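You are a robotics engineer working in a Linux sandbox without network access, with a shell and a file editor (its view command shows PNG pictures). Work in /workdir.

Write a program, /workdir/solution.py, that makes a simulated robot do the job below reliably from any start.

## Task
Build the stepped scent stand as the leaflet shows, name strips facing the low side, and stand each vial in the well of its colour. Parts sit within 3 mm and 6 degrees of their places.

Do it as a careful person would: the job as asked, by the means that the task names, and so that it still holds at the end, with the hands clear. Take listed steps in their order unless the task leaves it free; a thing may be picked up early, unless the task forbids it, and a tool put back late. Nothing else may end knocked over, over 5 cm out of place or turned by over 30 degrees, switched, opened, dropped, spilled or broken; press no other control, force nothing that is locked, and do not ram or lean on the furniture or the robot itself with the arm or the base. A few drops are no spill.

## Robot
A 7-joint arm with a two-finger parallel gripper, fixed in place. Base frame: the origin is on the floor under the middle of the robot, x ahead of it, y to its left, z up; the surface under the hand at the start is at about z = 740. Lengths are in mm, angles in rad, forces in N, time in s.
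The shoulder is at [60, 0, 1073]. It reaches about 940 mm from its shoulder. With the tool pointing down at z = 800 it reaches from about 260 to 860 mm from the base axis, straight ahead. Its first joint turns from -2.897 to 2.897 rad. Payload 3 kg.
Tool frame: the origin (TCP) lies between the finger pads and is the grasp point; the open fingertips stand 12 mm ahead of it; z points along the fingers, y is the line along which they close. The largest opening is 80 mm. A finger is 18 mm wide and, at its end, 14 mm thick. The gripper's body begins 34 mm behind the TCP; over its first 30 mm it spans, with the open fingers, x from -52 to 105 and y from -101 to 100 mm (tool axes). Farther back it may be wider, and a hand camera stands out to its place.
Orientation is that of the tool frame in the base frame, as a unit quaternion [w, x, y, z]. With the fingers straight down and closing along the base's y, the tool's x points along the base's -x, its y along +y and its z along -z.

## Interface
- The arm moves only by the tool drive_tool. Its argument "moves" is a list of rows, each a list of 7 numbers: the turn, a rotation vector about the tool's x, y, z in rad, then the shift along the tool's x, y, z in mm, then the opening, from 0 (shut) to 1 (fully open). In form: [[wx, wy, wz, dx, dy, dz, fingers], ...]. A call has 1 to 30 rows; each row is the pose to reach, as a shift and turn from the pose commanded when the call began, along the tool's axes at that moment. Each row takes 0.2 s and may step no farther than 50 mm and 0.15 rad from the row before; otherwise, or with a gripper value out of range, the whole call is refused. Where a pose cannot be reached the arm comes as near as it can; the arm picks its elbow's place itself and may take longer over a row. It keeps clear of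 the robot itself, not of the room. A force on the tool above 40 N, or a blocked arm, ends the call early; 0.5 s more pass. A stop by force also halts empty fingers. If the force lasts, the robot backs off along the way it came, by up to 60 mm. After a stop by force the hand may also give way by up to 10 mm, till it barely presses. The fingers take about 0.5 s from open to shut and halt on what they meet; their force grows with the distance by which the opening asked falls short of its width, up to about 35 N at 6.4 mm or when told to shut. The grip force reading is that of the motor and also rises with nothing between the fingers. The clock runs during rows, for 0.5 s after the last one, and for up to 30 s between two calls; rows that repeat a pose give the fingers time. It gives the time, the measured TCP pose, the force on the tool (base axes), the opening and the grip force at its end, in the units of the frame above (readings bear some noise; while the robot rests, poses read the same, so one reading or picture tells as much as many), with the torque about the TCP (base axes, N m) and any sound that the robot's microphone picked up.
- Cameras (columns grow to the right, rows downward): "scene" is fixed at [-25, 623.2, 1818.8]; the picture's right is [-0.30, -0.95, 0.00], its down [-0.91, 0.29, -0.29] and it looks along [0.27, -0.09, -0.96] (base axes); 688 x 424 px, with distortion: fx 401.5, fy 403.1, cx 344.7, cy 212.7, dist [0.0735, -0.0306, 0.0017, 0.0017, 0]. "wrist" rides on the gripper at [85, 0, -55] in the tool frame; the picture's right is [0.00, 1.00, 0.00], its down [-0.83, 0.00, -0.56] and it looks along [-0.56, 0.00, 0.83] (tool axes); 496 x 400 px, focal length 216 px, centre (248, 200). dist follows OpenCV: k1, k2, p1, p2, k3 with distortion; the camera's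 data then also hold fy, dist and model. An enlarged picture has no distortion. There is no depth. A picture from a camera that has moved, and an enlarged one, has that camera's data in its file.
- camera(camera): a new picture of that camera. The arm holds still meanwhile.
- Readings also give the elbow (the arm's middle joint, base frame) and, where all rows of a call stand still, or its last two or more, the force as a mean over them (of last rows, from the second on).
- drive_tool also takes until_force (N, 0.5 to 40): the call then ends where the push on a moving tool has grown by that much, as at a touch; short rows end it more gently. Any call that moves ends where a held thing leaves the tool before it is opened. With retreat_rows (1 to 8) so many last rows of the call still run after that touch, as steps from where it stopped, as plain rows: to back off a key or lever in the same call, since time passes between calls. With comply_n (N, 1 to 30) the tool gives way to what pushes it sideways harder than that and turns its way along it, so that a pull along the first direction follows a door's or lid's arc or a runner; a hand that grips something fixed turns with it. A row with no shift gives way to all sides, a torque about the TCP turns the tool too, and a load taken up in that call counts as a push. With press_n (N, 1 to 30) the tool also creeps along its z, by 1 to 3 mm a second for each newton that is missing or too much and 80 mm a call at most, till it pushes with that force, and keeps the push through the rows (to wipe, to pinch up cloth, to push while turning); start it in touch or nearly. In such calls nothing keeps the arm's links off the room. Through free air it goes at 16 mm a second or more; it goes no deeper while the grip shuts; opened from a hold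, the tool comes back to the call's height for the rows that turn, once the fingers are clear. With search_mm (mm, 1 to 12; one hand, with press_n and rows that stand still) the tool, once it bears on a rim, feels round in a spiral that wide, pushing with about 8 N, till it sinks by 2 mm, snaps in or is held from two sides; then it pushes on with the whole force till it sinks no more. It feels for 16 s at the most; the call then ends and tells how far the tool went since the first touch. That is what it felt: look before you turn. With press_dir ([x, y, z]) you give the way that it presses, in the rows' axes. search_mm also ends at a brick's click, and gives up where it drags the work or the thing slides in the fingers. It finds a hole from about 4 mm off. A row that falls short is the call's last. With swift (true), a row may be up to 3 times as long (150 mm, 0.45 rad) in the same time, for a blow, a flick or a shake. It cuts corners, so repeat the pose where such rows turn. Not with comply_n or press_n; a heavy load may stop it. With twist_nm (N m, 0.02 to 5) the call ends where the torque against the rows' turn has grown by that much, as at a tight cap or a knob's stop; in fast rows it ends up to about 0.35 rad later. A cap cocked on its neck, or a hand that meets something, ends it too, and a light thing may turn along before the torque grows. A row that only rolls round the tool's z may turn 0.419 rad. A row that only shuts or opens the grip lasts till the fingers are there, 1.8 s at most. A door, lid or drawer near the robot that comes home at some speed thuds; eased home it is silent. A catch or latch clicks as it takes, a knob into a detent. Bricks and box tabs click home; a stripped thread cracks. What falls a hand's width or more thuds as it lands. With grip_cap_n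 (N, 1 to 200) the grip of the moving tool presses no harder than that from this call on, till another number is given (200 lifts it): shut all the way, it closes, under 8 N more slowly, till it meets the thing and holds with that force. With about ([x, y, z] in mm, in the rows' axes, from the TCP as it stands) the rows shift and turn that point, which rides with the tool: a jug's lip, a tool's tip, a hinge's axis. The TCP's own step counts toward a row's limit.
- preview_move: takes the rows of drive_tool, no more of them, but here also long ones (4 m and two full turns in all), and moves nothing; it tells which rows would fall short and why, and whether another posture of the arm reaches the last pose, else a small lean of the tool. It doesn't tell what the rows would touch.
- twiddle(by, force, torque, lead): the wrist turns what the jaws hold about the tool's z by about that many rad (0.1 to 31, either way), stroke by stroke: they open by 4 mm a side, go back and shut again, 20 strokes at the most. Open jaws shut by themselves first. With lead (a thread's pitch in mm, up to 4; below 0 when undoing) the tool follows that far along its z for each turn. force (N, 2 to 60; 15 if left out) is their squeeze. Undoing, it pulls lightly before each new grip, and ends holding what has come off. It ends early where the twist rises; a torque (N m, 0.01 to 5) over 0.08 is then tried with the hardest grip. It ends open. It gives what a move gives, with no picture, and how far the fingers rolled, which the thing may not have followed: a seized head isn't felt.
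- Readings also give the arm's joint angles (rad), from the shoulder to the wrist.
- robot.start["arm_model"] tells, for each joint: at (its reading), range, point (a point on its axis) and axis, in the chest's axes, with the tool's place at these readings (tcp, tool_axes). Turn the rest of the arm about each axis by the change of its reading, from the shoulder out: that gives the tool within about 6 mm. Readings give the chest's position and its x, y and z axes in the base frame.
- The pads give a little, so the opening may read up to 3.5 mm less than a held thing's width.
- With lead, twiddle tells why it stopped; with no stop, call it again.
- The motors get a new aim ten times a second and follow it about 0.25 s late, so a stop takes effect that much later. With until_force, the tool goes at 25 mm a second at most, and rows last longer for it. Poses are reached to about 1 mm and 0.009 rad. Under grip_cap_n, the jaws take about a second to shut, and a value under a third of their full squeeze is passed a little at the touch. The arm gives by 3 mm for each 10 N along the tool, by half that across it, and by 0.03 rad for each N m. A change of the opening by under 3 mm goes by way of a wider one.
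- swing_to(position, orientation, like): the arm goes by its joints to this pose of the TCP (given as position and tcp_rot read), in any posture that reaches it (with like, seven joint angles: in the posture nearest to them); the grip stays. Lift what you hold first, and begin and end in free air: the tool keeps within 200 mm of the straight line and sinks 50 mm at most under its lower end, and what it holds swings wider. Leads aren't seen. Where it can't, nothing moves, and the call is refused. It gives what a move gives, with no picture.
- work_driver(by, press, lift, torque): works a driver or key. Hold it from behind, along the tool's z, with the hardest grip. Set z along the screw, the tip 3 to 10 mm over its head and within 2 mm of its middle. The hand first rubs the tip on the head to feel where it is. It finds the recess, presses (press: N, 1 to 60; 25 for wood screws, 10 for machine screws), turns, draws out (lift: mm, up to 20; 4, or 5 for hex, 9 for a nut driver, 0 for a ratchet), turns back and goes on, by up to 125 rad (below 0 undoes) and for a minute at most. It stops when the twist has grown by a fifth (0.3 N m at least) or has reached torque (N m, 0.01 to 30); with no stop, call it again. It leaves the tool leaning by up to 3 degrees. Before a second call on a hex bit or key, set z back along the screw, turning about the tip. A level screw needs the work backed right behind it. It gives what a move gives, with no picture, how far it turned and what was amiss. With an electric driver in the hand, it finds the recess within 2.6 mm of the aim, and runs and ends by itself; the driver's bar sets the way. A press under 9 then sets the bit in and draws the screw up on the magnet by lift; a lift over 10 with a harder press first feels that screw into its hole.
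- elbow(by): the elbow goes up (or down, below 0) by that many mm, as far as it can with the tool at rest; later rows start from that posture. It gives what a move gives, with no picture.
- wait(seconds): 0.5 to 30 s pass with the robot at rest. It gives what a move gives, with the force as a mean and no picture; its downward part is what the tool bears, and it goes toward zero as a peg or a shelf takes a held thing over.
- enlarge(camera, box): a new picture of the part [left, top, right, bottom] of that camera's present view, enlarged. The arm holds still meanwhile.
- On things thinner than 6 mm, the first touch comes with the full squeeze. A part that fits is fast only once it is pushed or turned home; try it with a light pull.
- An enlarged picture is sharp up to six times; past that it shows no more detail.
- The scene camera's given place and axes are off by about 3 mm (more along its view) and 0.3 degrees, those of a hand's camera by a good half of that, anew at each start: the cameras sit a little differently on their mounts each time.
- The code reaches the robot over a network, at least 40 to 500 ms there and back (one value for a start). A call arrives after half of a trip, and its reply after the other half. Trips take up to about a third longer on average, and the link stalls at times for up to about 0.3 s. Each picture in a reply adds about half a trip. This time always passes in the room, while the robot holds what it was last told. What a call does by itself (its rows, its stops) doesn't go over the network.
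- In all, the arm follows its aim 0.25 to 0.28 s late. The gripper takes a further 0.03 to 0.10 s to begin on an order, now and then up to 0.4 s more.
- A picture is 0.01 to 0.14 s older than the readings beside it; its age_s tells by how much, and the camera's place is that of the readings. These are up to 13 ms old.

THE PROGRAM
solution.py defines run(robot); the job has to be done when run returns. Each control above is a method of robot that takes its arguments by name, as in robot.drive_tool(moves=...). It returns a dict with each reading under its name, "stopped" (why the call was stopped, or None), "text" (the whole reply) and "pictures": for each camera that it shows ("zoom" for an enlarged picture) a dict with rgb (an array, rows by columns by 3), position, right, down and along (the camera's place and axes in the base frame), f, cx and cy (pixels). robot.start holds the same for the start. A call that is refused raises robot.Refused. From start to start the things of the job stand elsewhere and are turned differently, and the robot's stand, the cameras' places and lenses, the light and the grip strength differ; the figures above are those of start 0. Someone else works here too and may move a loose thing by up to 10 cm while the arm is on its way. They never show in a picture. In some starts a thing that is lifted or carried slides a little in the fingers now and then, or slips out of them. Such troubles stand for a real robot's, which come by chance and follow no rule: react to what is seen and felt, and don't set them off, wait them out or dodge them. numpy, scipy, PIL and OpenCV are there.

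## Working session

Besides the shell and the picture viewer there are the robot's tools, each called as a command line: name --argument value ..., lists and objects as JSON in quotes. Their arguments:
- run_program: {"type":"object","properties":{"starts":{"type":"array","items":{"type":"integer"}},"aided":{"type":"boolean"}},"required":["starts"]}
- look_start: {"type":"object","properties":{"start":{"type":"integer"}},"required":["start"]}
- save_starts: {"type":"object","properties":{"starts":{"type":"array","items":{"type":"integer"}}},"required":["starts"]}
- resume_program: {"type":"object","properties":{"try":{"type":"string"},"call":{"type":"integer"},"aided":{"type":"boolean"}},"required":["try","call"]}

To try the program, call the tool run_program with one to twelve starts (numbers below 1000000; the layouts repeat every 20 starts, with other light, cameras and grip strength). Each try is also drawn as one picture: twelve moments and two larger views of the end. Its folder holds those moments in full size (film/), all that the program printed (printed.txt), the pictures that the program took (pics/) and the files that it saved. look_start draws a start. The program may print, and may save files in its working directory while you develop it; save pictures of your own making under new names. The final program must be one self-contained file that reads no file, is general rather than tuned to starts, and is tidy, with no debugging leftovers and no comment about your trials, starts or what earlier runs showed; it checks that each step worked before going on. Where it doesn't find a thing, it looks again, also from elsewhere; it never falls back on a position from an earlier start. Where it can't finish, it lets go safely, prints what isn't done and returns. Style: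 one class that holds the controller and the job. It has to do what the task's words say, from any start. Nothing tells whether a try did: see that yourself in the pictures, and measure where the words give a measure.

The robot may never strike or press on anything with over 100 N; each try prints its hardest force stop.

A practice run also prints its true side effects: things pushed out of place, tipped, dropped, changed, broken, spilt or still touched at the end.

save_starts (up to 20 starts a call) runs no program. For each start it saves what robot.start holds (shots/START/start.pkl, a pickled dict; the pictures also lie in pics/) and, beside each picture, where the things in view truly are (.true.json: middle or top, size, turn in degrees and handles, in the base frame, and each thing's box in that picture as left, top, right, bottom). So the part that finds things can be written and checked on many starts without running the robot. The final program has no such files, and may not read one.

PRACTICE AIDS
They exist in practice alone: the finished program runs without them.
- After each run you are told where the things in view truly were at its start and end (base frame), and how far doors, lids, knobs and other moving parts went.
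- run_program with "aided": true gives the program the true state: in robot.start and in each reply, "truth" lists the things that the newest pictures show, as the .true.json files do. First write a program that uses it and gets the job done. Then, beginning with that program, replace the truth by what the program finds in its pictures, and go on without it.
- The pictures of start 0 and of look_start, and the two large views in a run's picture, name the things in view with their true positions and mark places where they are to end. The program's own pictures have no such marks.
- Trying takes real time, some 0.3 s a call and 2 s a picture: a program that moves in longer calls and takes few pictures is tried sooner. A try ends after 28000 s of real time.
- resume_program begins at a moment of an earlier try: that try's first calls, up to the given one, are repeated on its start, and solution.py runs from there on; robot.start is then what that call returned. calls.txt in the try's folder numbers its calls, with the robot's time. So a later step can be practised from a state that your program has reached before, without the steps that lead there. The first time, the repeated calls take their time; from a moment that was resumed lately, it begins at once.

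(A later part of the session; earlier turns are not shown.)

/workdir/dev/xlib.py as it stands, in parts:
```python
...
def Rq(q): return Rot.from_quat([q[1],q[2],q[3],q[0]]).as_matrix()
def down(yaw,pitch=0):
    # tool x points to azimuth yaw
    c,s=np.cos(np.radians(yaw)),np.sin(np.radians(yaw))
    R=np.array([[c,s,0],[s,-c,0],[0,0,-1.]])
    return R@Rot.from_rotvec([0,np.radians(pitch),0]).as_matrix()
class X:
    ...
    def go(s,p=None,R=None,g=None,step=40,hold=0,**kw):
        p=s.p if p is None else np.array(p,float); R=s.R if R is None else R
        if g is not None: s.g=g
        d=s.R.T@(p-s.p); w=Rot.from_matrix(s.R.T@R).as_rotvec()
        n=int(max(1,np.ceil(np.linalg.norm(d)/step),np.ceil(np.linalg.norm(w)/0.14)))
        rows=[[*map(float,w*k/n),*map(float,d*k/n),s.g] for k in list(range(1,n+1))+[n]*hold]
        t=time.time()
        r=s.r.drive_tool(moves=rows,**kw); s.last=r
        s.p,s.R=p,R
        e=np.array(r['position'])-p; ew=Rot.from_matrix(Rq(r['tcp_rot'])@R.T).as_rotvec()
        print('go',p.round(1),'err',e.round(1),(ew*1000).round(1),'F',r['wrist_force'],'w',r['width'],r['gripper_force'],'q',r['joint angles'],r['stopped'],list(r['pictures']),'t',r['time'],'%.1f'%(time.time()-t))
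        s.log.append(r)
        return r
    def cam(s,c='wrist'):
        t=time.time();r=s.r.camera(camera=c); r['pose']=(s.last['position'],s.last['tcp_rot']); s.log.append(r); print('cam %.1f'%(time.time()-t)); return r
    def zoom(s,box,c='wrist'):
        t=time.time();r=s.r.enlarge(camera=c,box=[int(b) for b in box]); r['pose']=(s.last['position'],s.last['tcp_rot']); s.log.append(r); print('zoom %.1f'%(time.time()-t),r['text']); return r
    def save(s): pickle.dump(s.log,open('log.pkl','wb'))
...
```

View /workdir/view/a.png

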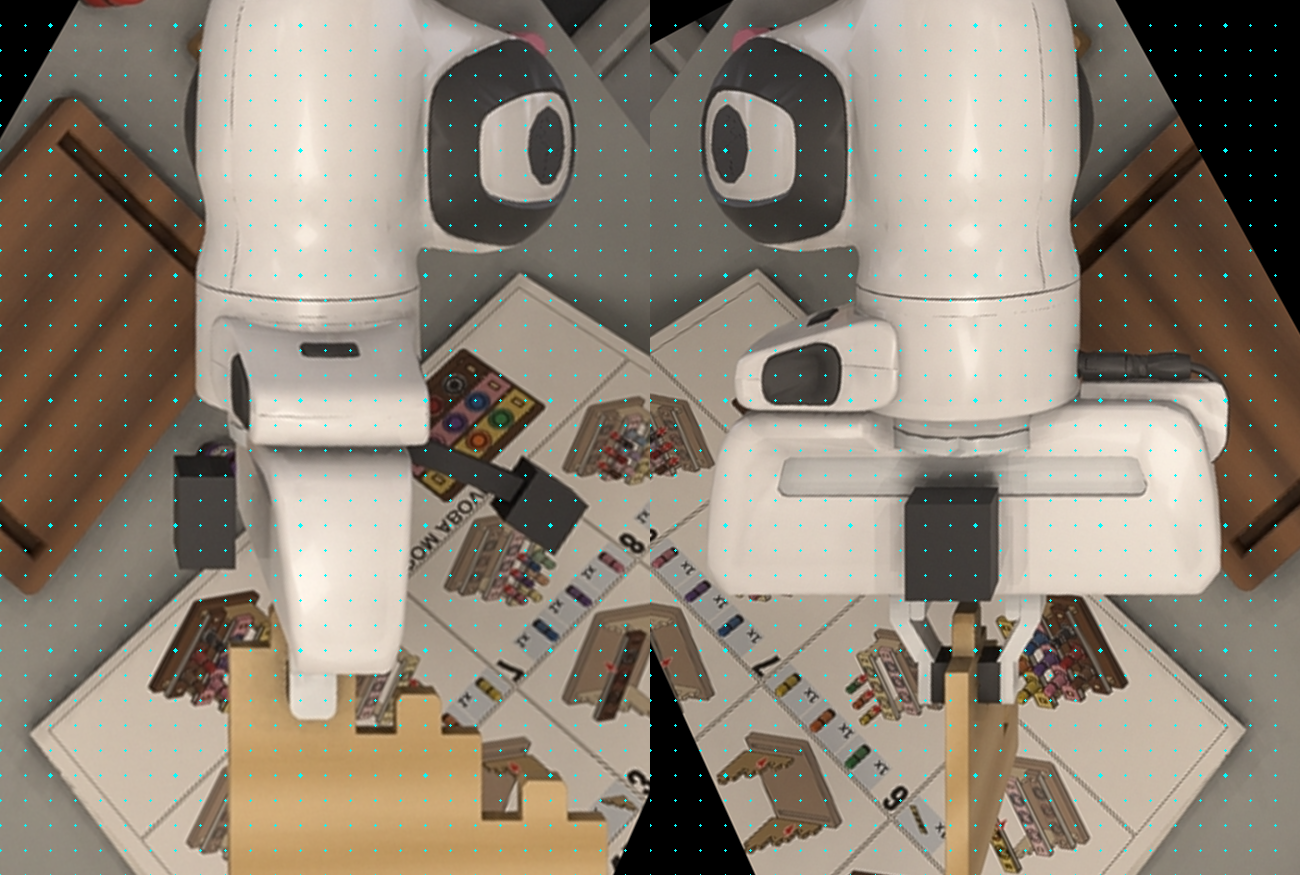

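View /workdir/view/b.png

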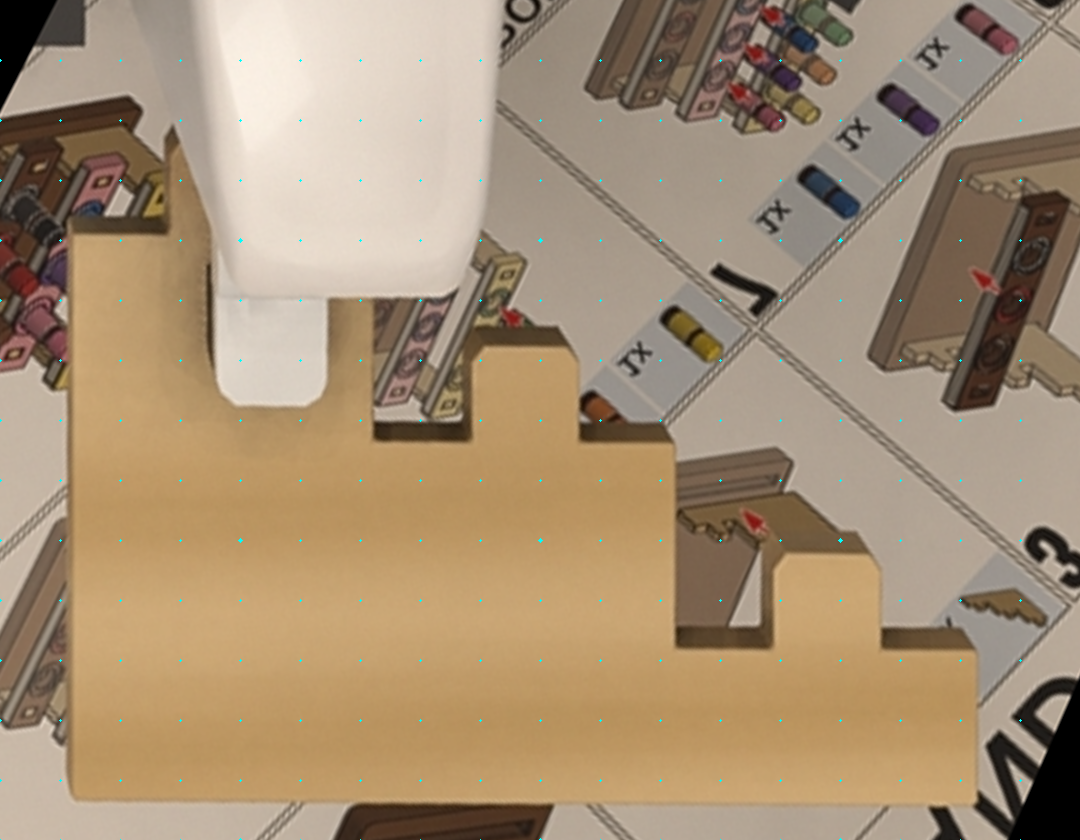

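```bash
cd /workdir; python3 - <<'E'
s=open('dev/xlib.py').read()
s=s.replace("d=s.R.T@(p-s.p); w=Rot.from_matrix(s.R.T@R).as_rotvec()","R0=Rq(s.last['tcp_rot']); d=R0.T@(p-s.last['position']); w=Rot.from_matrix(R0.T@R).as_rotvec()")
open('dev/xlib.py','w').write(s)
E
cat dev/xlib.py > solution.py; cat >> solution.py <<'E'
def run(robot):
    x=X(robot)
    def w():
        r=robot.wait(seconds=0.5); x.last=r; print('   wait',(np.array(r['position'])-x.p).round(1),(Rot.from_matrix(Rq(r['tcp_rot'])@x.R.T).as_rotvec()*1000).round(1),r['wrist_force'],r['moment'])
    for P in ([259,484,900],[300,680,1050]):
        x.go([P[0],P[1],1050],down(225))
        x.go(P); w(); w(); w()
        for i in range(4): x.go()
        w()
    for k in range(8):
        r=robot.drive_tool(moves=[[0,0,0,0.3,0,0,1]]); print(r['position'],r['tcp_rot'])
    for k in range(8):
        r=robot.drive_tool(moves=[[0,0,0.002,0,0.3,0,1]]); print(r['position'],r['tcp_rot'],r['joint angles'][6])
    x.last=r
    x.go([560,0,1050],down(180))
    R0=down(180)
    for tilt,r0 in((0,804),(30,886),(50,904)):
      for dr in (-10,-6,-3,0,4):
        R=down(180,-tilt); 
        print(tilt,dr,R[:,2].round(2),robot.preview_move(moves=[[*Rot.from_matrix(R0.T@R).as_rotvec(),*(R0.T@(np.array([60+r0+dr,0,800])-[560,0,1050])),1]])['text'][:110])
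E
```

```text
(no output)
```

run_program --starts '[9]'

```text
start 9: the program ran to its end; ended at 48 s after 52 calls; force stops 0; side effects: none; picture: runs/007_start9/film.png
truly, at the start (base frame, mm): slotted base middle [710.0, 393.0, 751.0], turned 44.0 degrees; stepped cheek middle [799.0, 270.0, 799.0], turned -35.0 degrees; stepped cheek middle [852.0, 233.0, 799.0], turned -35.0 degrees; base note shelf middle [481.0, 561.0, 748.0], turned 57.0 degrees; brown scent vial middle [703.0, 129.0, 772.0], turned -171.0 degrees; red scent vial middle [843.0, 78.0, 772.0], turned -59.0 degrees; black scent vial middle [633.0, 143.0, 772.0], turned 120.0 degrees; heart note shelf middle [395.0, 679.0, 748.0], turned -112.0 degrees; pink scent vial middle [575.0, 188.0, 772.0], turned 10.0 degrees; purple scent vial middle [922.0, 163.0, 772.0], turned 116.0 degrees; blue scent vial middle [716.0, 60.0, 772.0], turned 37.0 degrees; top note shelf middle [573.0, 504.0, 748.0], turned -136.0 degrees; yellow scent vial middle [542.0, 347.0, 772.0], turned 164.0 degrees; orange scent vial middle [767.0, 103.0, 772.0], turned -4.0 degrees; green scent vial middle [584.0, 245.0, 772.0], turned 23.0 degrees
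truly, at the end (base frame, mm): slotted base middle [710.0, 393.0, 751.0], turned 44.0 degrees; stepped cheek middle [799.0, 270.0, 799.0], turned -35.0 degrees; stepped cheek middle [852.0, 233.0, 799.0], turned -35.0 degrees; base note shelf middle [481.0, 561.0, 748.0], turned 57.0 degrees; brown scent vial middle [703.0, 129.0, 772.0], turned -171.0 degrees; red scent vial middle [843.0, 78.0, 772.0], turned -59.0 degrees; black scent vial middle [633.0, 143.0, 772.0], turned 120.0 degrees; heart note shelf middle [395.0, 679.0, 748.0], turned -112.0 degrees; pink scent vial middle [575.0, 188.0, 772.0], turned 10.0 degrees; purple scent vial middle [922.0, 163.0, 772.0], turned 116.0 degrees; blue scent vial middle [716.0, 60.0, 772.0], turned 37.0 degrees; top note shelf middle [573.0, 504.0, 748.0], turned -136.0 degrees; yellow scent vial middle [542.0, 347.0, 772.0], turned 164.0 degrees; orange scent vial middle [767.0, 103.0, 772.0], turned -4.0 degrees; green scent vial middle [584.0, 245.0, 772.0], turned 23.0 degrees
908, 0.625, 0.461, 1.285, -0.274, 1.295, 0.583] None [] t 23.0 0.6
go [ 300.  680. 1050.] err [-0.4  0.9  0.6] [  5.9   6.8 -10.3] F [0.0, -0.1, -0.3] w 80.1 0.0 q [0.906, 0.623, 0.463, 1.288, -0.267, 1.288, 0.59] None [] t 23.9 0.3
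go [ 300.  680. 1050.] err [ 0.2 -1.  -0.9] [-0.6 -8.9  5. ] F [-0.5, -0.8, -0.3] w 80.1 0.1 q [0.908, 0.62, 0.461, 1.297, -0.281, 1.286, 0.581] None [] t 24.8 0.3
   wait [ 0.1 -0.9 -1.2] [-3.2 -7.8  5. ] [0.0, 0.0, -0.4] [-0.02, -0.01, 0.0]
[300.0, 679.1, 1048.9] [0.003, -0.385, 0.923, -0.003]
[300.1, 679.1, 1048.9] [0.003, -0.385, 0.923, -0.003]
[300.0, 679.1, 1048.9] [0.003, -0.385, 0.923, -0.003]
[300.1, 679.1, 1048.9] [0.003, -0.385, 0.923, -0.003]
[299.4, 678.7, 1049.0] [0.003, -0.385, 0.923, -0.003]
[299.4, 678.7, 1048.8] [0.003, -0.385, 0.923, -0.003]
[298.5, 677.7, 1049.9] [0.003, -0.385, 0.923, -0.003]
[298.5, 677.8, 1049.8] [0.003, -0.385, 0.923, -0.003]
[298.5, 677.8, 1049.9] [0.003, -0.385, 0.923, -0.003] 0.583
[297.8, 679.0, 1048.9] [0.003, -0.385, 0.923, -0.003] 0.585
[297.8, 679.0, 1049.0] [0.003, -0.38, 0.925, -0.002] 0.593
[297.8, 679.0, 1049.0] [0.003, -0.381, 0.925, -0.002] 0.593
[297.8, 679.0, 1049.0] [0.003, -0.381, 0.925, -0.002] 0.593
[297.8, 679.0, 1049.0] [0.003, -0.381, 0.925, -0.002] 0.593
[297.0, 679.8, 1049.1] [0.003, -0.381, 0.925, -0.002] 0.595
[297.0, 679.8, 1049.1] [0.003, -0.377, 0.926, -0.003] 0.602
go [ 560.    0. 1050.] err [ 2.2  0.3 -4.3] [ 6. -0.  4.] F [-0.2, -0.4, -0.7] w 80.1 0.0 q [0.103, -0.106, -0.101, 2.262, -0.007, 0.986, 0.002] None [] t 45.2 1.3
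0 -10 [ 0.  0. -1.] every row is in reach
0 -6 [ 0.  0. -1.] every row is in reach
0 -3 [ 0.  0. -1.] every row is in reach
0 0 [ 0.  0. -1.] every row is in reach
0 4 [ 0.  0. -1.] would fall short: row 1 (row 1: the arm is stretched; short by 5.0 mm and 0.0 rad; no clear posture reaches th
30 -10 [ 0.5  -0.   -0.87] every row is in reach
30 -6 [ 0.5  -0.   -0.87] every row is in reach
30 -3 [ 0.5  -0.   -0.87] every row is in reach
30 0 [ 0.5  -0.   -0.87] every row is in reach
30 4 [ 0.5  -0.   -0.87] would fall short: row 1 (row 1: the arm is stretched; short by 7.0 mm and 0.0 rad; no clear posture reaches th
50 -10 [ 0.77 -0.   -0.64] every row is in reach
50 -6 [ 0.77 -0.   -0.64] every row is in reach
50 -3 [ 0.77 -0.   -0.64] every row is in reach
50 0 [ 0.77 -0.   -0.64] every row is in reach
50 4 [ 0.77 -0.   -0.64] would fall short: row 1 (row 1: the arm is stretched; short by 6.0 mm and 0.0 rad; no clear posture reaches th
```

```bash
cd /workdir; head -n 19 runs/007_start9/printed.txt | sed 's/ w 80.*None//' | cut -c1-160
```

```text
go [ 259.  484. 1050.] err [-1.2 -0.7  1. ] [0.3 4.5 0.5] F [0.3, -0.6, 0.6] [] t 3.8 1.4
go [259. 484. 900.] err [ 1.7 -1.5 -1. ] [ 0.   0.  -1.4] F [-0.9, 0.4, 0.0] [] t 5.3 0.7
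   wait [ 1.7 -1.7 -1.1] [ 2.6 -1.1 -1.4] [-0.3, 0.5, 0.3] [0.03, -0.01, 0.0]
   wait [ 1.8 -1.7 -1.1] [ 2.6 -1.1 -1.4] [0.2, -0.5, 0.8] [0.04, -0.02, 0.03]
   wait [ 1.8 -1.7 -1.1] [ 2.6 -1.1 -1.4] [0.1, 0.8, -0.6] [0.01, 0.01, 0.04]
go [259. 484. 900.] err [ 0.4  0.  -0.1] [-4.  -6.  -1.4] F [-0.8, 0.0, -0.2] [] t 9.8 0.3
go [259. 484. 900.] err [-0.9  1.7 -0.1] [ 2.6 -1.1  0.5] F [0.2, -0.2, 0.6] [] t 11.5 0.4
go [259. 484. 900.] err [ 0.7 -0.2 -0.3] [ 2.6 -1.1 -1.4] F [0.0, -1.4, 0.3] [] t 12.4 0.6
go [259. 484. 900.] err [0.  0.6 1. ] [-4.1  4.8 -1.4] F [-0.6, -0.2, -0.8] [] t 13.3 0.3
   wait [-0.1  0.5  0.8] [-4.1  4.8 -1.4] [-0.1, -0.4, -0.3] [0.0, 0.02, 0.0]
go [ 300.  680. 1050.] err [ 0.2  0.3 -0.5] [-4.5  0.3  9.4] F [-0.1, 0.4, -0.3] [] t 16.6 0.7
go [ 300.  680. 1050.] err [-0.6 -0.4  0.7] [0.  0.  0.5] F [-1.2, -0.3, 0.3] [] t 17.6 0.6
   wait [-0.6 -0.4  0.4] [0.  0.  0.5] [-0.6, 0.5, 0.2] [0.03, 0.01, -0.01]
   wait [-0.6 -0.4  0.5] [0.  0.  0.5] [-0.3, -0.4, 0.1] [0.0, 0.0, 0.0]
   wait [-0.6 -0.4  0.5] [0.  0.  0.5] [-0.4, 0.3, -0.5] [-0.01, -0.02, 0.01]
go [ 300.  680. 1050.] err [-0.6 -0.4 -0.4] [0.  0.  0.5] F [-0.8, -0.1, -0.3] [] t 22.1 0.3
go [ 300.  680. 1050.] err [0.  0.2 0.5] [-1.8 -0.8  0.5] F [-0.3, 0.5, 0.0] [] t 23.0 0.6
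go [ 300.  680. 1050.] err [-0.4  0.9  0.6] [  5.9   6.8 -10.3] F [0.0, -0.1, -0.3] [] t 23.9 0.3
go [ 300.  680. 1050.] err [ 0.2 -1.  -0.9] [-0.6 -8.9  5. ] F [-0.5, -0.8, -0.3] [] t 24.8 0.3
```

```bash
cd /workdir; df -h . | tail -1; cat dev/xlib.py | sed "s/        print('go'.*//; s/print('cam %.1f'%(time.time()-t));//; s/print('zoom %.1f'%(time.time()-t),r\['text'\]);//" > solution.py; cat >> solution.py <<'E'
def run(robot):
    x=X(robot)
    x.log.append(dict(robot.start))
    sc=robot.start['pictures']['scene']
    P=sc['position']+sc['along']*(740-sc['position'][2])/sc['along'][2]
    a0=np.degrees(np.arctan2(P[1],P[0]-60))
    p=x.p; a1=np.degrees(np.arctan2(p[1],p[0]-60))
    sg=1 if a1<a0 else -1
    x.go([p[0],p[1],1050],down(a1+180))
    for r,z,As in ((400,1030,(-50,-25,0,25,50)),(640,1050,(50,30,10,-10,-30,-50))):
        for a in As:
            a=a0+sg*a
            x.go([60+r*np.cos(np.radians(a)),r*np.sin(np.radians(a)),z],down(a+180),hold=2)
            x.cam()
    x.go([60+400*np.cos(np.radians(a)),400*np.sin(np.radians(a)),z])
    x.cam('scene')
    x.save()
E
```

```text
/dev/vda        252G  1.5G   80G   2% /
```

run_program --starts '[20,21,22,23,24,25,26,27,28,29]' --aided true

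```text
start 20: the program ran to its end; ended at 32 s after 25 calls; force stops 0; side effects: none; picture: runs/008_start20/film.png
truly, at the start (base frame, mm): slotted base middle [425.0, 536.0, 751.0], turned 52.0 degrees; stepped cheek middle [571.0, 470.0, 799.0], turned -49.0 degrees; stepped cheek middle [613.0, 422.0, 799.0], turned -49.0 degrees; base note shelf middle [175.0, 742.0, 748.0], turned 59.0 degrees; brown scent vial middle [533.0, 245.0, 772.0], turned -130.0 degrees; red scent vial middle [421.0, 316.0, 772.0], turned 63.0 degrees; black scent vial middle [243.0, 492.0, 772.0], turned -18.0 degrees; heart note shelf middle [45.0, 799.0, 748.0], turned -111.0 degrees; pink scent vial middle [635.0, 349.0, 772.0], turned 64.0 degrees; purple scent vial middle [491.0, 267.0, 772.0], turned -28.0 degrees; blue scent vial middle [561.0, 280.0, 772.0], turned 102.0 degrees; top note shelf middle [309.0, 662.0, 748.0], turned 38.0 degrees; yellow scent vial middle [723.0, 375.0, 772.0], turned -34.0 degrees; orange scent vial middle [368.0, 362.0, 772.0], turned -95.0 degrees; green scent vial middle [625.0, 282.0, 772.0], turned -109.0 degrees; cheek rack middle [592.0, 446.0, 749.0], turned -49.0 degrees
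truly, at the end (base frame, mm): slotted base middle [425.0, 536.0, 751.0], turned 52.0 degrees; stepped cheek middle [571.0, 470.0, 799.0], turned -49.0 degrees; stepped cheek middle [613.0, 422.0, 799.0], turned -49.0 degrees; base note shelf middle [175.0, 742.0, 748.0], turned 59.0 degrees; brown scent vial middle [533.0, 245.0, 772.0], turned -130.0 degrees; red scent vial middle [421.0, 316.0, 772.0], turned 63.0 degrees; black scent vial middle [243.0, 492.0, 772.0], turned -18.0 degrees; heart note shelf middle [45.0, 799.0, 748.0], turned -111.0 degrees; pink scent vial middle [635.0, 349.0, 772.0], turned 64.0 degrees; purple scent vial middle [491.0, 267.0, 772.0], turned -28.0 degrees; blue scent vial middle [561.0, 280.0, 772.0], turned 102.0 degrees; top note shelf middle [309.0, 662.0, 748.0], turned 38.0 degrees; yellow scent vial middle [723.0, 375.0, 772.0], turned -34.0 degrees; orange scent vial middle [368.0, 362.0, 772.0], turned -95.0 degrees; green scent vial middle [625.0, 282.0, 772.0], turned -109.0 degrees

start 21: the program ran to its end; ended at 32 s after 25 calls; force stops 0; side effects: none; picture: runs/008_start21/film.png
truly, at the start (base frame, mm): slotted base middle [638.0, 276.0, 751.0], turned -49.0 degrees; stepped cheek middle [840.0, 160.0, 799.0], turned -29.0 degrees; stepped cheek middle [896.0, 129.0, 799.0], turned -29.0 degrees; base note shelf middle [429.0, 444.0, 748.0], turned 41.0 degrees; brown scent vial middle [748.0, -44.0, 772.0], turned 59.0 degrees; red scent vial middle [510.0, 156.0, 772.0], turned -129.0 degrees; black scent vial middle [804.0, -77.0, 772.0], turned -29.0 degrees; heart note shelf middle [357.0, 567.0, 748.0], turned -142.0 degrees; pink scent vial middle [747.0, 22.0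, 772.0], turned 117.0 degrees; purple scent vial middle [687.0, 5.0, 772.0], turned 40.0 degrees; blue scent vial middle [831.0, -26.0, 772.0], turned -5.0 degrees; top note shelf middle [482.0, 375.0, 748.0], turned 39.0 degrees; yellow scent vial middle [802.0, 314.0, 772.0], turned 107.0 degrees; orange scent vial middle [615.0, 75.0, 772.0], turned -82.0 degrees; green scent vial middle [448.0, 213.0, 772.0], turned 162.0 degrees
truly, at the end (base frame, mm): slotted base middle [638.0, 276.0, 751.0], turned -49.0 degrees; stepped cheek middle [840.0, 160.0, 799.0], turned -29.0 degrees; stepped cheek middle [896.0, 129.0, 799.0], turned -29.0 degrees; base note shelf middle [429.0, 444.0, 748.0], turned 41.0 degrees; brown scent vial middle [748.0, -44.0, 772.0], turned 59.0 degrees; red scent vial middle [510.0, 156.0, 772.0], turned -129.0 degrees; black scent vial middle [804.0, -77.0, 772.0], turned -29.0 degrees; heart note shelf middle [357.0, 567.0, 748.0], turned -142.0 degrees; pink scent vial middle [747.0, 22.0, 772.0], turned 117.0 degrees; purple scent vial middle [687.0, 5.0, 772.0], turned 40.0 degrees; blue scent vial middle [831.0, -26.0, 772.0], turned -5.0 degrees; top note shelf middle [482.0, 375.0, 748.0], turned 39.0 degrees; yellow scent vial middle [802.0, 314.0, 772.0], turned 107.0 degrees; orange scent vial middle [615.0, 75.0, 772.0], turned -82.0 degrees; green scent vial middle [448.0, 213.0, 772.0], turned 162.0 degrees; votive middle [204.0, 571.0, 754.0], turned -45.0 degrees

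start 22: the program ran to its end; ended at 26 s after 25 calls; force stops 0; side effects: none; picture: runs/008_start22/film.png
truly, at the start (base frame, mm): slotted base middle [436.0, 414.0, 751.0], turned 53.0 degrees; stepped cheek middle [594.0, 258.0, 799.0], turned -46.0 degrees; stepped cheek middle [639.0, 212.0, 799.0], turned -46.0 degrees; base note shelf middle [249.0, 580.0, 748.0], turned 51.0 degrees; brown scent vial middle [547.0, 41.0, 772.0], turned -119.0 degrees; red scent vial middle [296.0, 273.0, 772.0], turned -17.0 degrees; black scent vial middle [160.0, 429.0, 772.0], turned -105.0 degrees; heart note shelf middle [46.0, 630.0, 748.0], turned -123.0 degrees; pink scent vial middle [478.0, 111.0, 772.0], turned -146.0 degrees; purple scent vial middle [378.0, 235.0, 772.0], turned -50.0 degrees; blue scent vial middle [464.0, 7.0, 772.0], turned -132.0 degrees; top note shelf middle [305.0, 487.0, 748.0], turned 44.0 degrees; yellow scent vial middle [566.0, 311.0, 772.0], turned 167.0 degrees; orange scent vial middle [621.0, 109.0, 772.0], turned -94.0 degrees; green scent vial middle [560.0, -12.0, 772.0], turned 143.0 degrees; cheek rack middle [617.0, 235.0, 749.0], turned -46.0 degrees
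truly, at the end (base frame, mm): slotted base middle [436.0, 414.0, 751.0], turned 53.0 degrees; stepped cheek middle [594.0, 258.0, 799.0], turned -46.0 degrees; stepped cheek middle [639.0, 212.0, 799.0], turned -46.0 degrees; base note shelf middle [249.0, 580.0, 748.0], turned 51.0 degrees; brown scent vial middle [547.0, 41.0, 772.0], turned -119.0 degrees; red scent vial middle [296.0, 273.0, 772.0], turned -17.0 degrees; black scent vial middle [160.0, 429.0, 772.0], turned -105.0 degrees; heart note shelf middle [46.0, 630.0, 748.0], turned -123.0 degrees; pink scent vial middle [478.0, 111.0, 772.0], turned -146.0 degrees; purple scent vial middle [378.0, 235.0, 772.0], turned -50.0 degrees; blue scent vial middle [464.0, 7.0, 772.0], turned -132.0 degrees; top note shelf middle [305.0, 487.0, 748.0], turned 44.0 degrees; yellow scent vial middle [566.0, 311.0, 772.0], turned 167.0 degrees; orange scent vial middle [621.0, 109.0, 772.0], turned -94.0 degrees; green scent vial middle [560.0, -12.0, 772.0], turned 143.0 degrees; cheek rack middle [617.0, 235.0, 749.0], turned -46.0 degrees

start 23: the program ran to its end; ended at 38 s after 25 calls; force stops 0; side effects: none; picture: runs/008_start23/film.png
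truly, at the start (base frame, mm): slotted base middle [494.0, 567.0, 751.0], turned -142.0 degrees; stepped cheek middle [615.0, 363.0, 799.0], turned -17.0 degrees; stepped cheek middle [676.0, 345.0, 799.0], turned -17.0 degrees; base note shelf middle [328.0, 716.0, 748.0], turned 46.0 degrees; brown scent vial middle [484.0, 308.0, 772.0], turned 101.0 degrees; red scent vial middle [377.0, 397.0, 772.0], turned 65.0 degrees; black scent vial middle [304.0, 482.0, 772.0], turned 131.0 degrees; heart note shelf middle [237.0, 841.0, 748.0], turned 7.0 degrees; pink scent vial middle [431.0, 325.0, 772.0], turned 138.0 degrees; purple scent vial middle [784.0, 440.0, 772.0], turned -21.0 degrees; blue scent vial middle [509.0, 232.0, 772.0], turned 48.0 degrees; top note shelf middle [314.0, 602.0, 748.0], turned 45.0 degrees; yellow scent vial middle [466.0, 210.0, 772.0], turned 128.0 degrees; orange scent vial middle [587.0, 156.0, 772.0], turned 88.0 degrees; green scent vial middle [695.0, 220.0, 772.0], turned 177.0 degrees; votive middle [27.0, 819.0, 754.0], turned -45.0 degrees
truly, at the end (base frame, mm): slotted base middle [494.0, 567.0, 751.0], turned -142.0 degrees; stepped cheek middle [615.0, 363.0, 799.0], turned -17.0 degrees; stepped cheek middle [676.0, 345.0, 799.0], turned -17.0 degrees; base note shelf middle [328.0, 716.0, 748.0], turned 46.0 degrees; brown scent vial middle [484.0, 308.0, 772.0], turned 101.0 degrees; red scent vial middle [377.0, 397.0, 772.0], turned 65.0 degrees; black scent vial middle [304.0, 482.0, 772.0], turned 131.0 degrees; heart note shelf middle [237.0, 841.0, 748.0], turned 7.0 degrees; pink scent vial middle [431.0, 325.0, 772.0], turned 138.0 degrees; purple scent vial middle [784.0, 440.0, 772.0], turned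 -21.0 degrees; blue scent vial middle [509.0, 232.0, 772.0], turned 48.0 degrees; top note shelf middle [314.0, 602.0, 748.0], turned 45.0 degrees; yellow scent vial middle [466.0, 210.0, 772.0], turned 128.0 degrees; orange scent vial middle [587.0, 156.0, 772.0], turned 88.0 degrees; green scent vial middle [695.0, 220.0, 772.0], turned 177.0 degrees

start 24: the program ran to its end; ended at 35 s after 25 calls; force stops 0; side effects: none; picture: runs/008_start24/film.png
truly, at the start (base frame, mm): slotted base middle [259.0, 484.0, 751.0], turned -51.0 degrees; stepped cheek middle [417.0, 349.0, 799.0], turned -45.0 degrees; stepped cheek middle [462.0, 303.0, 799.0], turned -45.0 degrees; base note shelf middle [148.0, 761.0, 748.0], turned 46.0 degrees; brown scent vial middle [203.0, 299.0, 772.0], turned -162.0 degrees; red scent vial middle [278.0, 275.0, 772.0], turned 104.0 degrees; black scent vial middle [126.0, 405.0, 772.0], turned 141.0 degrees; heart note shelf middle [29.0, 778.0, 748.0], turned 65.0 degrees; pink scent vial middle [546.0, 293.0, 772.0], turned -165.0 degrees; purple scent vial middle [376.0, 554.0, 772.0], turned -47.0 degrees; blue scent vial middle [342.0, 223.0, 772.0], turned -101.0 degrees; top note shelf middle [123.0, 618.0, 748.0], turned 47.0 degrees; yellow scent vial middle [477.0, 243.0, 772.0], turned 155.0 degrees; orange scent vial middle [255.0, 228.0, 772.0], turned 6.0 degrees; green scent vial middle [157.0, 359.0, 772.0], turned 149.0 degrees; leaflet middle [489.0, 645.0, 873.0], turned -41.0 degrees
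truly, at the end (base frame, mm): slotted base middle [259.0, 484.0, 751.0], turned -51.0 degrees; stepped cheek middle [417.0, 349.0, 799.0], turned -45.0 degrees; stepped cheek middle [462.0, 303.0, 799.0], turned -45.0 degrees; base note shelf middle [148.0, 761.0, 748.0], turned 46.0 degrees; brown scent vial middle [203.0, 299.0, 772.0], turned -162.0 degrees; red scent vial middle [278.0, 275.0, 772.0], turned 104.0 degrees; black scent vial middle [126.0, 405.0, 772.0], turned 141.0 degrees; heart note shelf middle [29.0, 778.0, 748.0], turned 65.0 degrees; pink scent vial middle [546.0, 293.0, 772.0], turned -165.0 degrees; purple scent vial middle [376.0, 554.0, 772.0], turned -47.0 degrees; blue scent vial middle [342.0, 223.0, 772.0], turned -101.0 degrees; top note shelf middle [123.0, 618.0, 748.0], turned 47.0 degrees; yellow scent vial middle [477.0, 243.0, 772.0], turned 155.0 degrees; orange scent vial middle [255.0, 228.0, 772.0], turned 6.0 degrees; green scent vial middle [157.0, 359.0, 772.0], turned 149.0 degrees

start 25: the program ran to its end; ended at 31 s after 25 calls; force stops 0; side effects: none; picture: runs/008_start25/film.png
truly, at the start (base frame, mm): slotted base middle [602.0, 417.0, 751.0], turned 145.0 degrees; stepped cheek middle [776.0, 307.0, 799.0], turned -27.0 degrees; stepped cheek middle [833.0, 278.0, 799.0], turned -27.0 degrees; base note shelf middle [356.0, 554.0, 748.0], turned -124.0 degrees; brown scent vial middle [543.0, 210.0, 772.0], turned -117.0 degrees; red scent vial middle [584.0, 94.0, 772.0], turned -81.0 degrees; black scent vial middle [655.0, 112.0, 772.0], turned 159.0 degrees; heart note shelf middle [276.0, 675.0, 748.0], turned -109.0 degrees; pink scent vial middle [842.0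, 141.0, 772.0], turned -171.0 degrees; purple scent vial middle [497.0, 320.0, 772.0], turned -54.0 degrees; blue scent vial middle [659.0, 172.0, 772.0], turned -155.0 degrees; top note shelf middle [431.0, 504.0, 748.0], turned 42.0 degrees; yellow scent vial middle [916.0, 242.0, 772.0], turned 165.0 degrees; orange scent vial middle [447.0, 367.0, 772.0], turned -124.0 degrees; green scent vial middle [606.0, 203.0, 772.0], turned 86.0 degrees
truly, at the end (base frame, mm): slotted base middle [602.0, 417.0, 751.0], turned 145.0 degrees; stepped cheek middle [776.0, 307.0, 799.0], turned -27.0 degrees; stepped cheek middle [833.0, 278.0, 799.0], turned -27.0 degrees; base note shelf middle [356.0, 554.0, 748.0], turned -124.0 degrees; brown scent vial middle [543.0, 210.0, 772.0], turned -117.0 degrees; red scent vial middle [584.0, 94.0, 772.0], turned -81.0 degrees; black scent vial middle [655.0, 112.0, 772.0], turned 159.0 degrees; heart note shelf middle [276.0, 675.0, 748.0], turned -109.0 degrees; pink scent vial middle [842.0, 141.0, 772.0], turned -171.0 degrees; purple scent vial middle [497.0, 320.0, 772.0], turned -54.0 degrees; blue scent vial middle [659.0, 172.0, 772.0], turned -155.0 degrees; top note shelf middle [431.0, 504.0, 748.0], turned 42.0 degrees; yellow scent vial middle [916.0, 242.0, 772.0], turned 165.0 degrees; orange scent vial middle [447.0, 367.0, 772.0], turned -124.0 degrees; green scent vial middle [606.0, 203.0, 772.0], turned 86.0 degrees; votive middle [133.0, 713.0, 754.0], turned -45.0 degrees

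start 26: the program ran to its end; ended at 39 s after 25 calls; force stops 0; side effects: none; picture: runs/008_start26/film.png
truly, at the start (base frame, mm): slotted base middle [472.0, 501.0, 751.0], turned -45.0 degrees; stepped cheek middle [674.0, 448.0, 799.0], turned -61.0 degrees; stepped cheek middle [705.0, 392.0, 799.0], turned -61.0 degrees; base note shelf middle [278.0, 712.0, 748.0], turned 38.0 degrees; brown scent vial middle [314.0, 485.0, 772.0], turned -132.0 degrees; red scent vial middle [601.0, 630.0, 772.0], turned 136.0 degrees; black scent vial middle [755.0, 332.0, 772.0], turned 10.0 degrees; heart note shelf middle [164.0, 739.0, 748.0], turned -148.0 degrees; pink scent vial middle [391.0, 336.0, 772.0], turned -168.0 degrees; purple scent vial middle [527.0, 314.0, 772.0], turned 108.0 degrees; blue scent vial middle [584.0, 229.0, 772.0], turned -92.0 degrees; top note shelf middle [328.0, 614.0, 748.0], turned -151.0 degrees; yellow scent vial middle [574.0, 125.0, 772.0], turned -25.0 degrees; orange scent vial middle [648.0, 178.0, 772.0], turned 7.0 degrees; green scent vial middle [636.0, 567.0, 772.0], turned -103.0 degrees
truly, at the end (base frame, mm): slotted base middle [472.0, 501.0, 751.0], turned -45.0 degrees; stepped cheek middle [674.0, 448.0, 799.0], turned -61.0 degrees; stepped cheek middle [705.0, 392.0, 799.0], turned -61.0 degrees; base note shelf middle [278.0, 712.0, 748.0], turned 38.0 degrees; brown scent vial middle [314.0, 485.0, 772.0], turned -132.0 degrees; red scent vial middle [601.0, 630.0, 772.0], turned 136.0 degrees; black scent vial middle [755.0, 332.0, 772.0], turned 10.0 degrees; heart note shelf middle [164.0, 739.0, 748.0], turned -148.0 degrees; pink scent vial middle [391.0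, 336.0, 772.0], turned -168.0 degrees; purple scent vial middle [527.0, 314.0, 772.0], turned 108.0 degrees; blue scent vial middle [584.0, 229.0, 772.0], turned -92.0 degrees; top note shelf middle [328.0, 614.0, 748.0], turned -151.0 degrees; yellow scent vial middle [574.0, 125.0, 772.0], turned -25.0 degrees; orange scent vial middle [648.0, 178.0, 772.0], turned 7.0 degrees; green scent vial middle [636.0, 567.0, 772.0], turned -103.0 degrees

start 27: the program ran to its end; ended at 28 s after 25 calls; force stops 0; side effects: none; picture: runs/008_start27/film.png
truly, at the start (base frame, mm): slotted base middle [474.0, 317.0, 751.0], turned 36.0 degrees; stepped cheek middle [759.0, 247.0, 799.0], turned -36.0 degrees; stepped cheek middle [811.0, 209.0, 799.0], turned -36.0 degrees; base note shelf middle [351.0, 537.0, 748.0], turned 45.0 degrees; brown scent vial middle [683.0, 114.0, 772.0], turned -68.0 degrees; red scent vial middle [747.0, 80.0, 772.0], turned -35.0 degrees; black scent vial middle [590.0, 26.0, 772.0], turned 59.0 degrees; heart note shelf middle [272.0, 617.0, 748.0], turned -156.0 degrees; pink scent vial middle [664.0, 299.0, 772.0], turned 171.0 degrees; purple scent vial middle [551.0, 481.0, 772.0], turned 109.0 degrees; blue scent vial middle [709.0, 4.0, 772.0], turned 127.0 degrees; top note shelf middle [401.0, 458.0, 748.0], turned 43.0 degrees; yellow scent vial middle [587.0, 216.0, 772.0], turned 103.0 degrees; orange scent vial middle [898.0, 181.0, 772.0], turned 105.0 degrees; green scent vial middle [655.0, 442.0, 772.0], turned -60.0 degrees
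truly, at the end (base frame, mm): slotted base middle [474.0, 317.0, 751.0], turned 36.0 degrees; stepped cheek middle [759.0, 247.0, 799.0], turned -36.0 degrees; stepped cheek middle [811.0, 209.0, 799.0], turned -36.0 degrees; base note shelf middle [351.0, 537.0, 748.0], turned 45.0 degrees; brown scent vial middle [683.0, 114.0, 772.0], turned -68.0 degrees; red scent vial middle [747.0, 80.0, 772.0], turned -35.0 degrees; black scent vial middle [590.0, 26.0, 772.0], turned 59.0 degrees; heart note shelf middle [272.0, 617.0, 748.0], turned -156.0 degrees; pink scent vial middle [664.0, 299.0, 772.0], turned 171.0 degrees; purple scent vial middle [551.0, 481.0, 772.0], turned 109.0 degrees; blue scent vial middle [709.0, 4.0, 772.0], turned 127.0 degrees; top note shelf middle [401.0, 458.0, 748.0], turned 43.0 degrees; yellow scent vial middle [587.0, 216.0, 772.0], turned 103.0 degrees; orange scent vial middle [898.0, 181.0, 772.0], turned 105.0 degrees; green scent vial middle [655.0, 442.0, 772.0], turned -60.0 degrees; votive middle [98.0, 677.0, 754.0], turned -45.0 degrees

start 28: the program ran to its end; ended at 29 s after 25 calls; force stops 0; side effects: none; picture: runs/008_start28/film.png
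truly, at the start (base frame, mm): slotted base middle [577.0, 390.0, 751.0], turned 53.0 degrees; stepped cheek middle [749.0, 270.0, 799.0], turned -31.0 degrees; stepped cheek middle [804.0, 237.0, 799.0], turned -31.0 degrees; base note shelf middle [358.0, 547.0, 748.0], turned 54.0 degrees; brown scent vial middle [525.0, 206.0, 772.0], turned 86.0 degrees; red scent vial middle [668.0, -28.0, 772.0], turned 103.0 degrees; black scent vial middle [338.0, 303.0, 772.0], turned -93.0 degrees; heart note shelf middle [240.0, 662.0, 748.0], turned -146.0 degrees; pink scent vial middle [450.0, 290.0, 772.0], turned -169.0 degrees; purple scent vial middle [694.0, 14.0, 772.0], turned -22.0 degrees; blue scent vial middle [392.0, 282.0, 772.0], turned 145.0 degrees; top note shelf middle [441.0, 507.0, 748.0], turned 49.0 degrees; yellow scent vial middle [443.0, 234.0, 772.0], turned 44.0 degrees; orange scent vial middle [615.0, 174.0, 772.0], turned -60.0 degrees; green scent vial middle [346.0, 395.0, 772.0], turned -113.0 degrees; votive middle [98.0, 677.0, 754.0], turned -45.0 degrees
truly, at the end (base frame, mm): slotted base middle [577.0, 390.0, 751.0], turned 53.0 degrees; stepped cheek middle [749.0, 270.0, 799.0], turned -31.0 degrees; stepped cheek middle [804.0, 237.0, 799.0], turned -31.0 degrees; base note shelf middle [358.0, 547.0, 748.0], turned 54.0 degrees; brown scent vial middle [525.0, 206.0, 772.0], turned 86.0 degrees; red scent vial middle [668.0, -28.0, 772.0], turned 103.0 degrees; black scent vial middle [338.0, 303.0, 772.0], turned -93.0 degrees; heart note shelf middle [240.0, 662.0, 748.0], turned -146.0 degrees; pink scent vial middle [450.0, 290.0, 772.0], turned -169.0 degrees; purple scent vial middle [694.0, 14.0, 772.0],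 turned -22.0 degrees; blue scent vial middle [392.0, 282.0, 772.0], turned 145.0 degrees; top note shelf middle [441.0, 507.0, 748.0], turned 49.0 degrees; yellow scent vial middle [443.0, 234.0, 772.0], turned 44.0 degrees; orange scent vial middle [615.0, 174.0, 772.0], turned -60.0 degrees; green scent vial middle [346.0, 395.0, 772.0], turned -113.0 degrees; votive middle [98.0, 677.0, 754.0], turned -45.0 degrees

start 29: the program ran to its end; ended at 34 s after 25 calls; force stops 0; side effects: none; picture: runs/008_start29/film.png
truly, at the start (base frame, mm): slotted base middle [710.0, 393.0, 751.0], turned 44.0 degrees; stepped cheek middle [799.0, 270.0, 799.0], turned -35.0 degrees; stepped cheek middle [852.0, 233.0, 799.0], turned -35.0 degrees; base note shelf middle [481.0, 561.0, 748.0], turned 57.0 degrees; brown scent vial middle [703.0, 129.0, 772.0], turned -171.0 degrees; red scent vial middle [843.0, 78.0, 772.0], turned -59.0 degrees; black scent vial middle [633.0, 143.0, 772.0], turned 120.0 degrees; heart note shelf middle [395.0, 679.0, 748.0], turned -112.0 degrees; pink scent vial middle [575.0, 188.0, 772.0], turned 10.0 degrees; purple scent vial middle [922.0, 163.0, 772.0], turned 116.0 degrees; blue scent vial middle [716.0, 60.0, 772.0], turned 37.0 degrees; top note shelf middle [573.0, 504.0, 748.0], turned -136.0 degrees; yellow scent vial middle [542.0, 347.0, 772.0], turned 164.0 degrees; orange scent vial middle [767.0, 103.0, 772.0], turned -4.0 degrees; green scent vial middle [584.0, 245.0, 772.0], turned 23.0 degrees; votive middle [204.0, 713.0, 754.0], turned -45.0 degrees
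truly, at the end (base frame, mm): slotted base middle [710.0, 393.0, 751.0], turned 44.0 degrees; stepped cheek middle [799.0, 270.0, 799.0], turned -35.0 degrees; stepped cheek middle [852.0, 233.0, 799.0], turned -35.0 degrees; base note shelf middle [481.0, 561.0, 748.0], turned 57.0 degrees; brown scent vial middle [703.0, 129.0, 772.0], turned -171.0 degrees; red scent vial middle [843.0, 78.0, 772.0], turned -59.0 degrees; black scent vial middle [633.0, 143.0, 772.0], turned 120.0 degrees; heart note shelf middle [395.0, 679.0, 748.0], turned -112.0 degrees; pink scent vial middle [575.0, 188.0, 772.0], turned 10.0 degrees; purple scent vial middle [922.0, 163.0, 772.0], turned 116.0 degrees; blue scent vial middle [716.0, 60.0, 772.0], turned 37.0 degrees; top note shelf middle [573.0, 504.0, 748.0], turned -136.0 degrees; yellow scent vial middle [542.0, 347.0, 772.0], turned 164.0 degrees; orange scent vial middle [767.0, 103.0, 772.0], turned -4.0 degrees; green scent vial middle [584.0, 245.0, 772.0], turned 23.0 degrees; votive middle [204.0, 713.0, 754.0], turned -45.0 degrees
```

```bash
cd /workdir; cat > dev/a4.py <<'E'
import sys; sys.path.insert(0,'dev')
from xlib import *
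import cv2
seen={}
ims=[]
for s in range(20,30):
    L=pickle.load(open(f'runs/008_start{s}/log.pkl','rb'))
    T={}
    for r in L:
        t=r.get('truth',[])
        if isinstance(t,dict): t=t.get('things',t)
        for x in t: T[x['name']]=x
    for n,x in T.items():
        if n not in seen or n=='leaflet':
            if not any(k in n for k in('vial','shelf','base','cheek')): print(s,{k:v for k,v in x.items() if k!='box'})
        seen[n]=1
    C=[r['pictures']['wrist']['rgb'] for r in L if 'wrist' in r['pictures']]
    ims.append(C[8])
cv2.imwrite('view/a.png',np.vstack([np.hstack(ims[i:i+3]) for i in (0,3,6)])[...,::-1])
E
python3 dev/a4.py
```

```text
20 {'name': 'votive', 'centre': [-44.0, 890.0, 754.0], 'size': [41.0, 41.0, 28.0], 'yaw': -45.0, 'tilt': 0, 'foot_top_z': [740.0, 768.0]}
20 {'name': 'matchbox', 'centre': [48.0, 967.0, 748.0], 'size': [53.0, 36.0, 17.0], 'yaw': 35.0, 'tilt': 0, 'foot_top_z': [740.0, 757.0]}
20 {'name': 'leaflet', 'centre': [595.0, 757.0, 873.0], 'size': [420.0, 193.0, 265.0], 'yaw': -46.0, 'tilt': 0, 'foot_top_z': [740.0, 1005.0]}
21 {'name': 'leaflet', 'centre': [798.0, 541.0, 873.0], 'size': [420.0, 193.0, 265.0], 'yaw': -43.0, 'tilt': 0, 'foot_top_z': [740.0, 1005.0]}
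22 {'name': 'leaflet', 'centre': [685.0, 565.0, 873.0], 'size': [420.0, 193.0, 265.0], 'yaw': -45.0, 'tilt': 0, 'foot_top_z': [740.0, 1005.0]}
24 {'name': 'leaflet', 'centre': [489.0, 645.0, 873.0], 'size': [420.0, 193.0, 265.0], 'yaw': -41.0, 'tilt': 0, 'foot_top_z': [740.0, 1005.0]}
25 {'name': 'leaflet', 'centre': [736.0, 684.0, 873.0], 'size': [420.0, 193.0, 265.0], 'yaw': -51.0, 'tilt': 0, 'foot_top_z': [740.0, 1005.0]}
26 {'name': 'leaflet', 'centre': [663.0, 753.0, 873.0], 'size': [420.0, 193.0, 265.0], 'yaw': -47.0, 'tilt': 0, 'foot_top_z': [740.0, 1005.0]}
27 {'name': 'leaflet', 'centre': [764.0, 555.0, 873.0], 'size': [420.0, 193.0, 265.0], 'yaw': -48.0, 'tilt': 0, 'foot_top_z': [740.0, 1005.0]}
28 {'name': 'leaflet', 'centre': [745.0, 648.0, 873.0], 'size': [420.0, 193.0, 265.0], 'yaw': -46.0, 'tilt': 0, 'foot_top_z': [740.0, 1005.0]}
29 {'name': 'leaflet', 'centre': [814.0, 662.0, 873.0], 'size': [420.0, 193.0, 265.0], 'yaw': -43.0, 'tilt': 0, 'foot_top_z': [740.0, 1005.0]}
```

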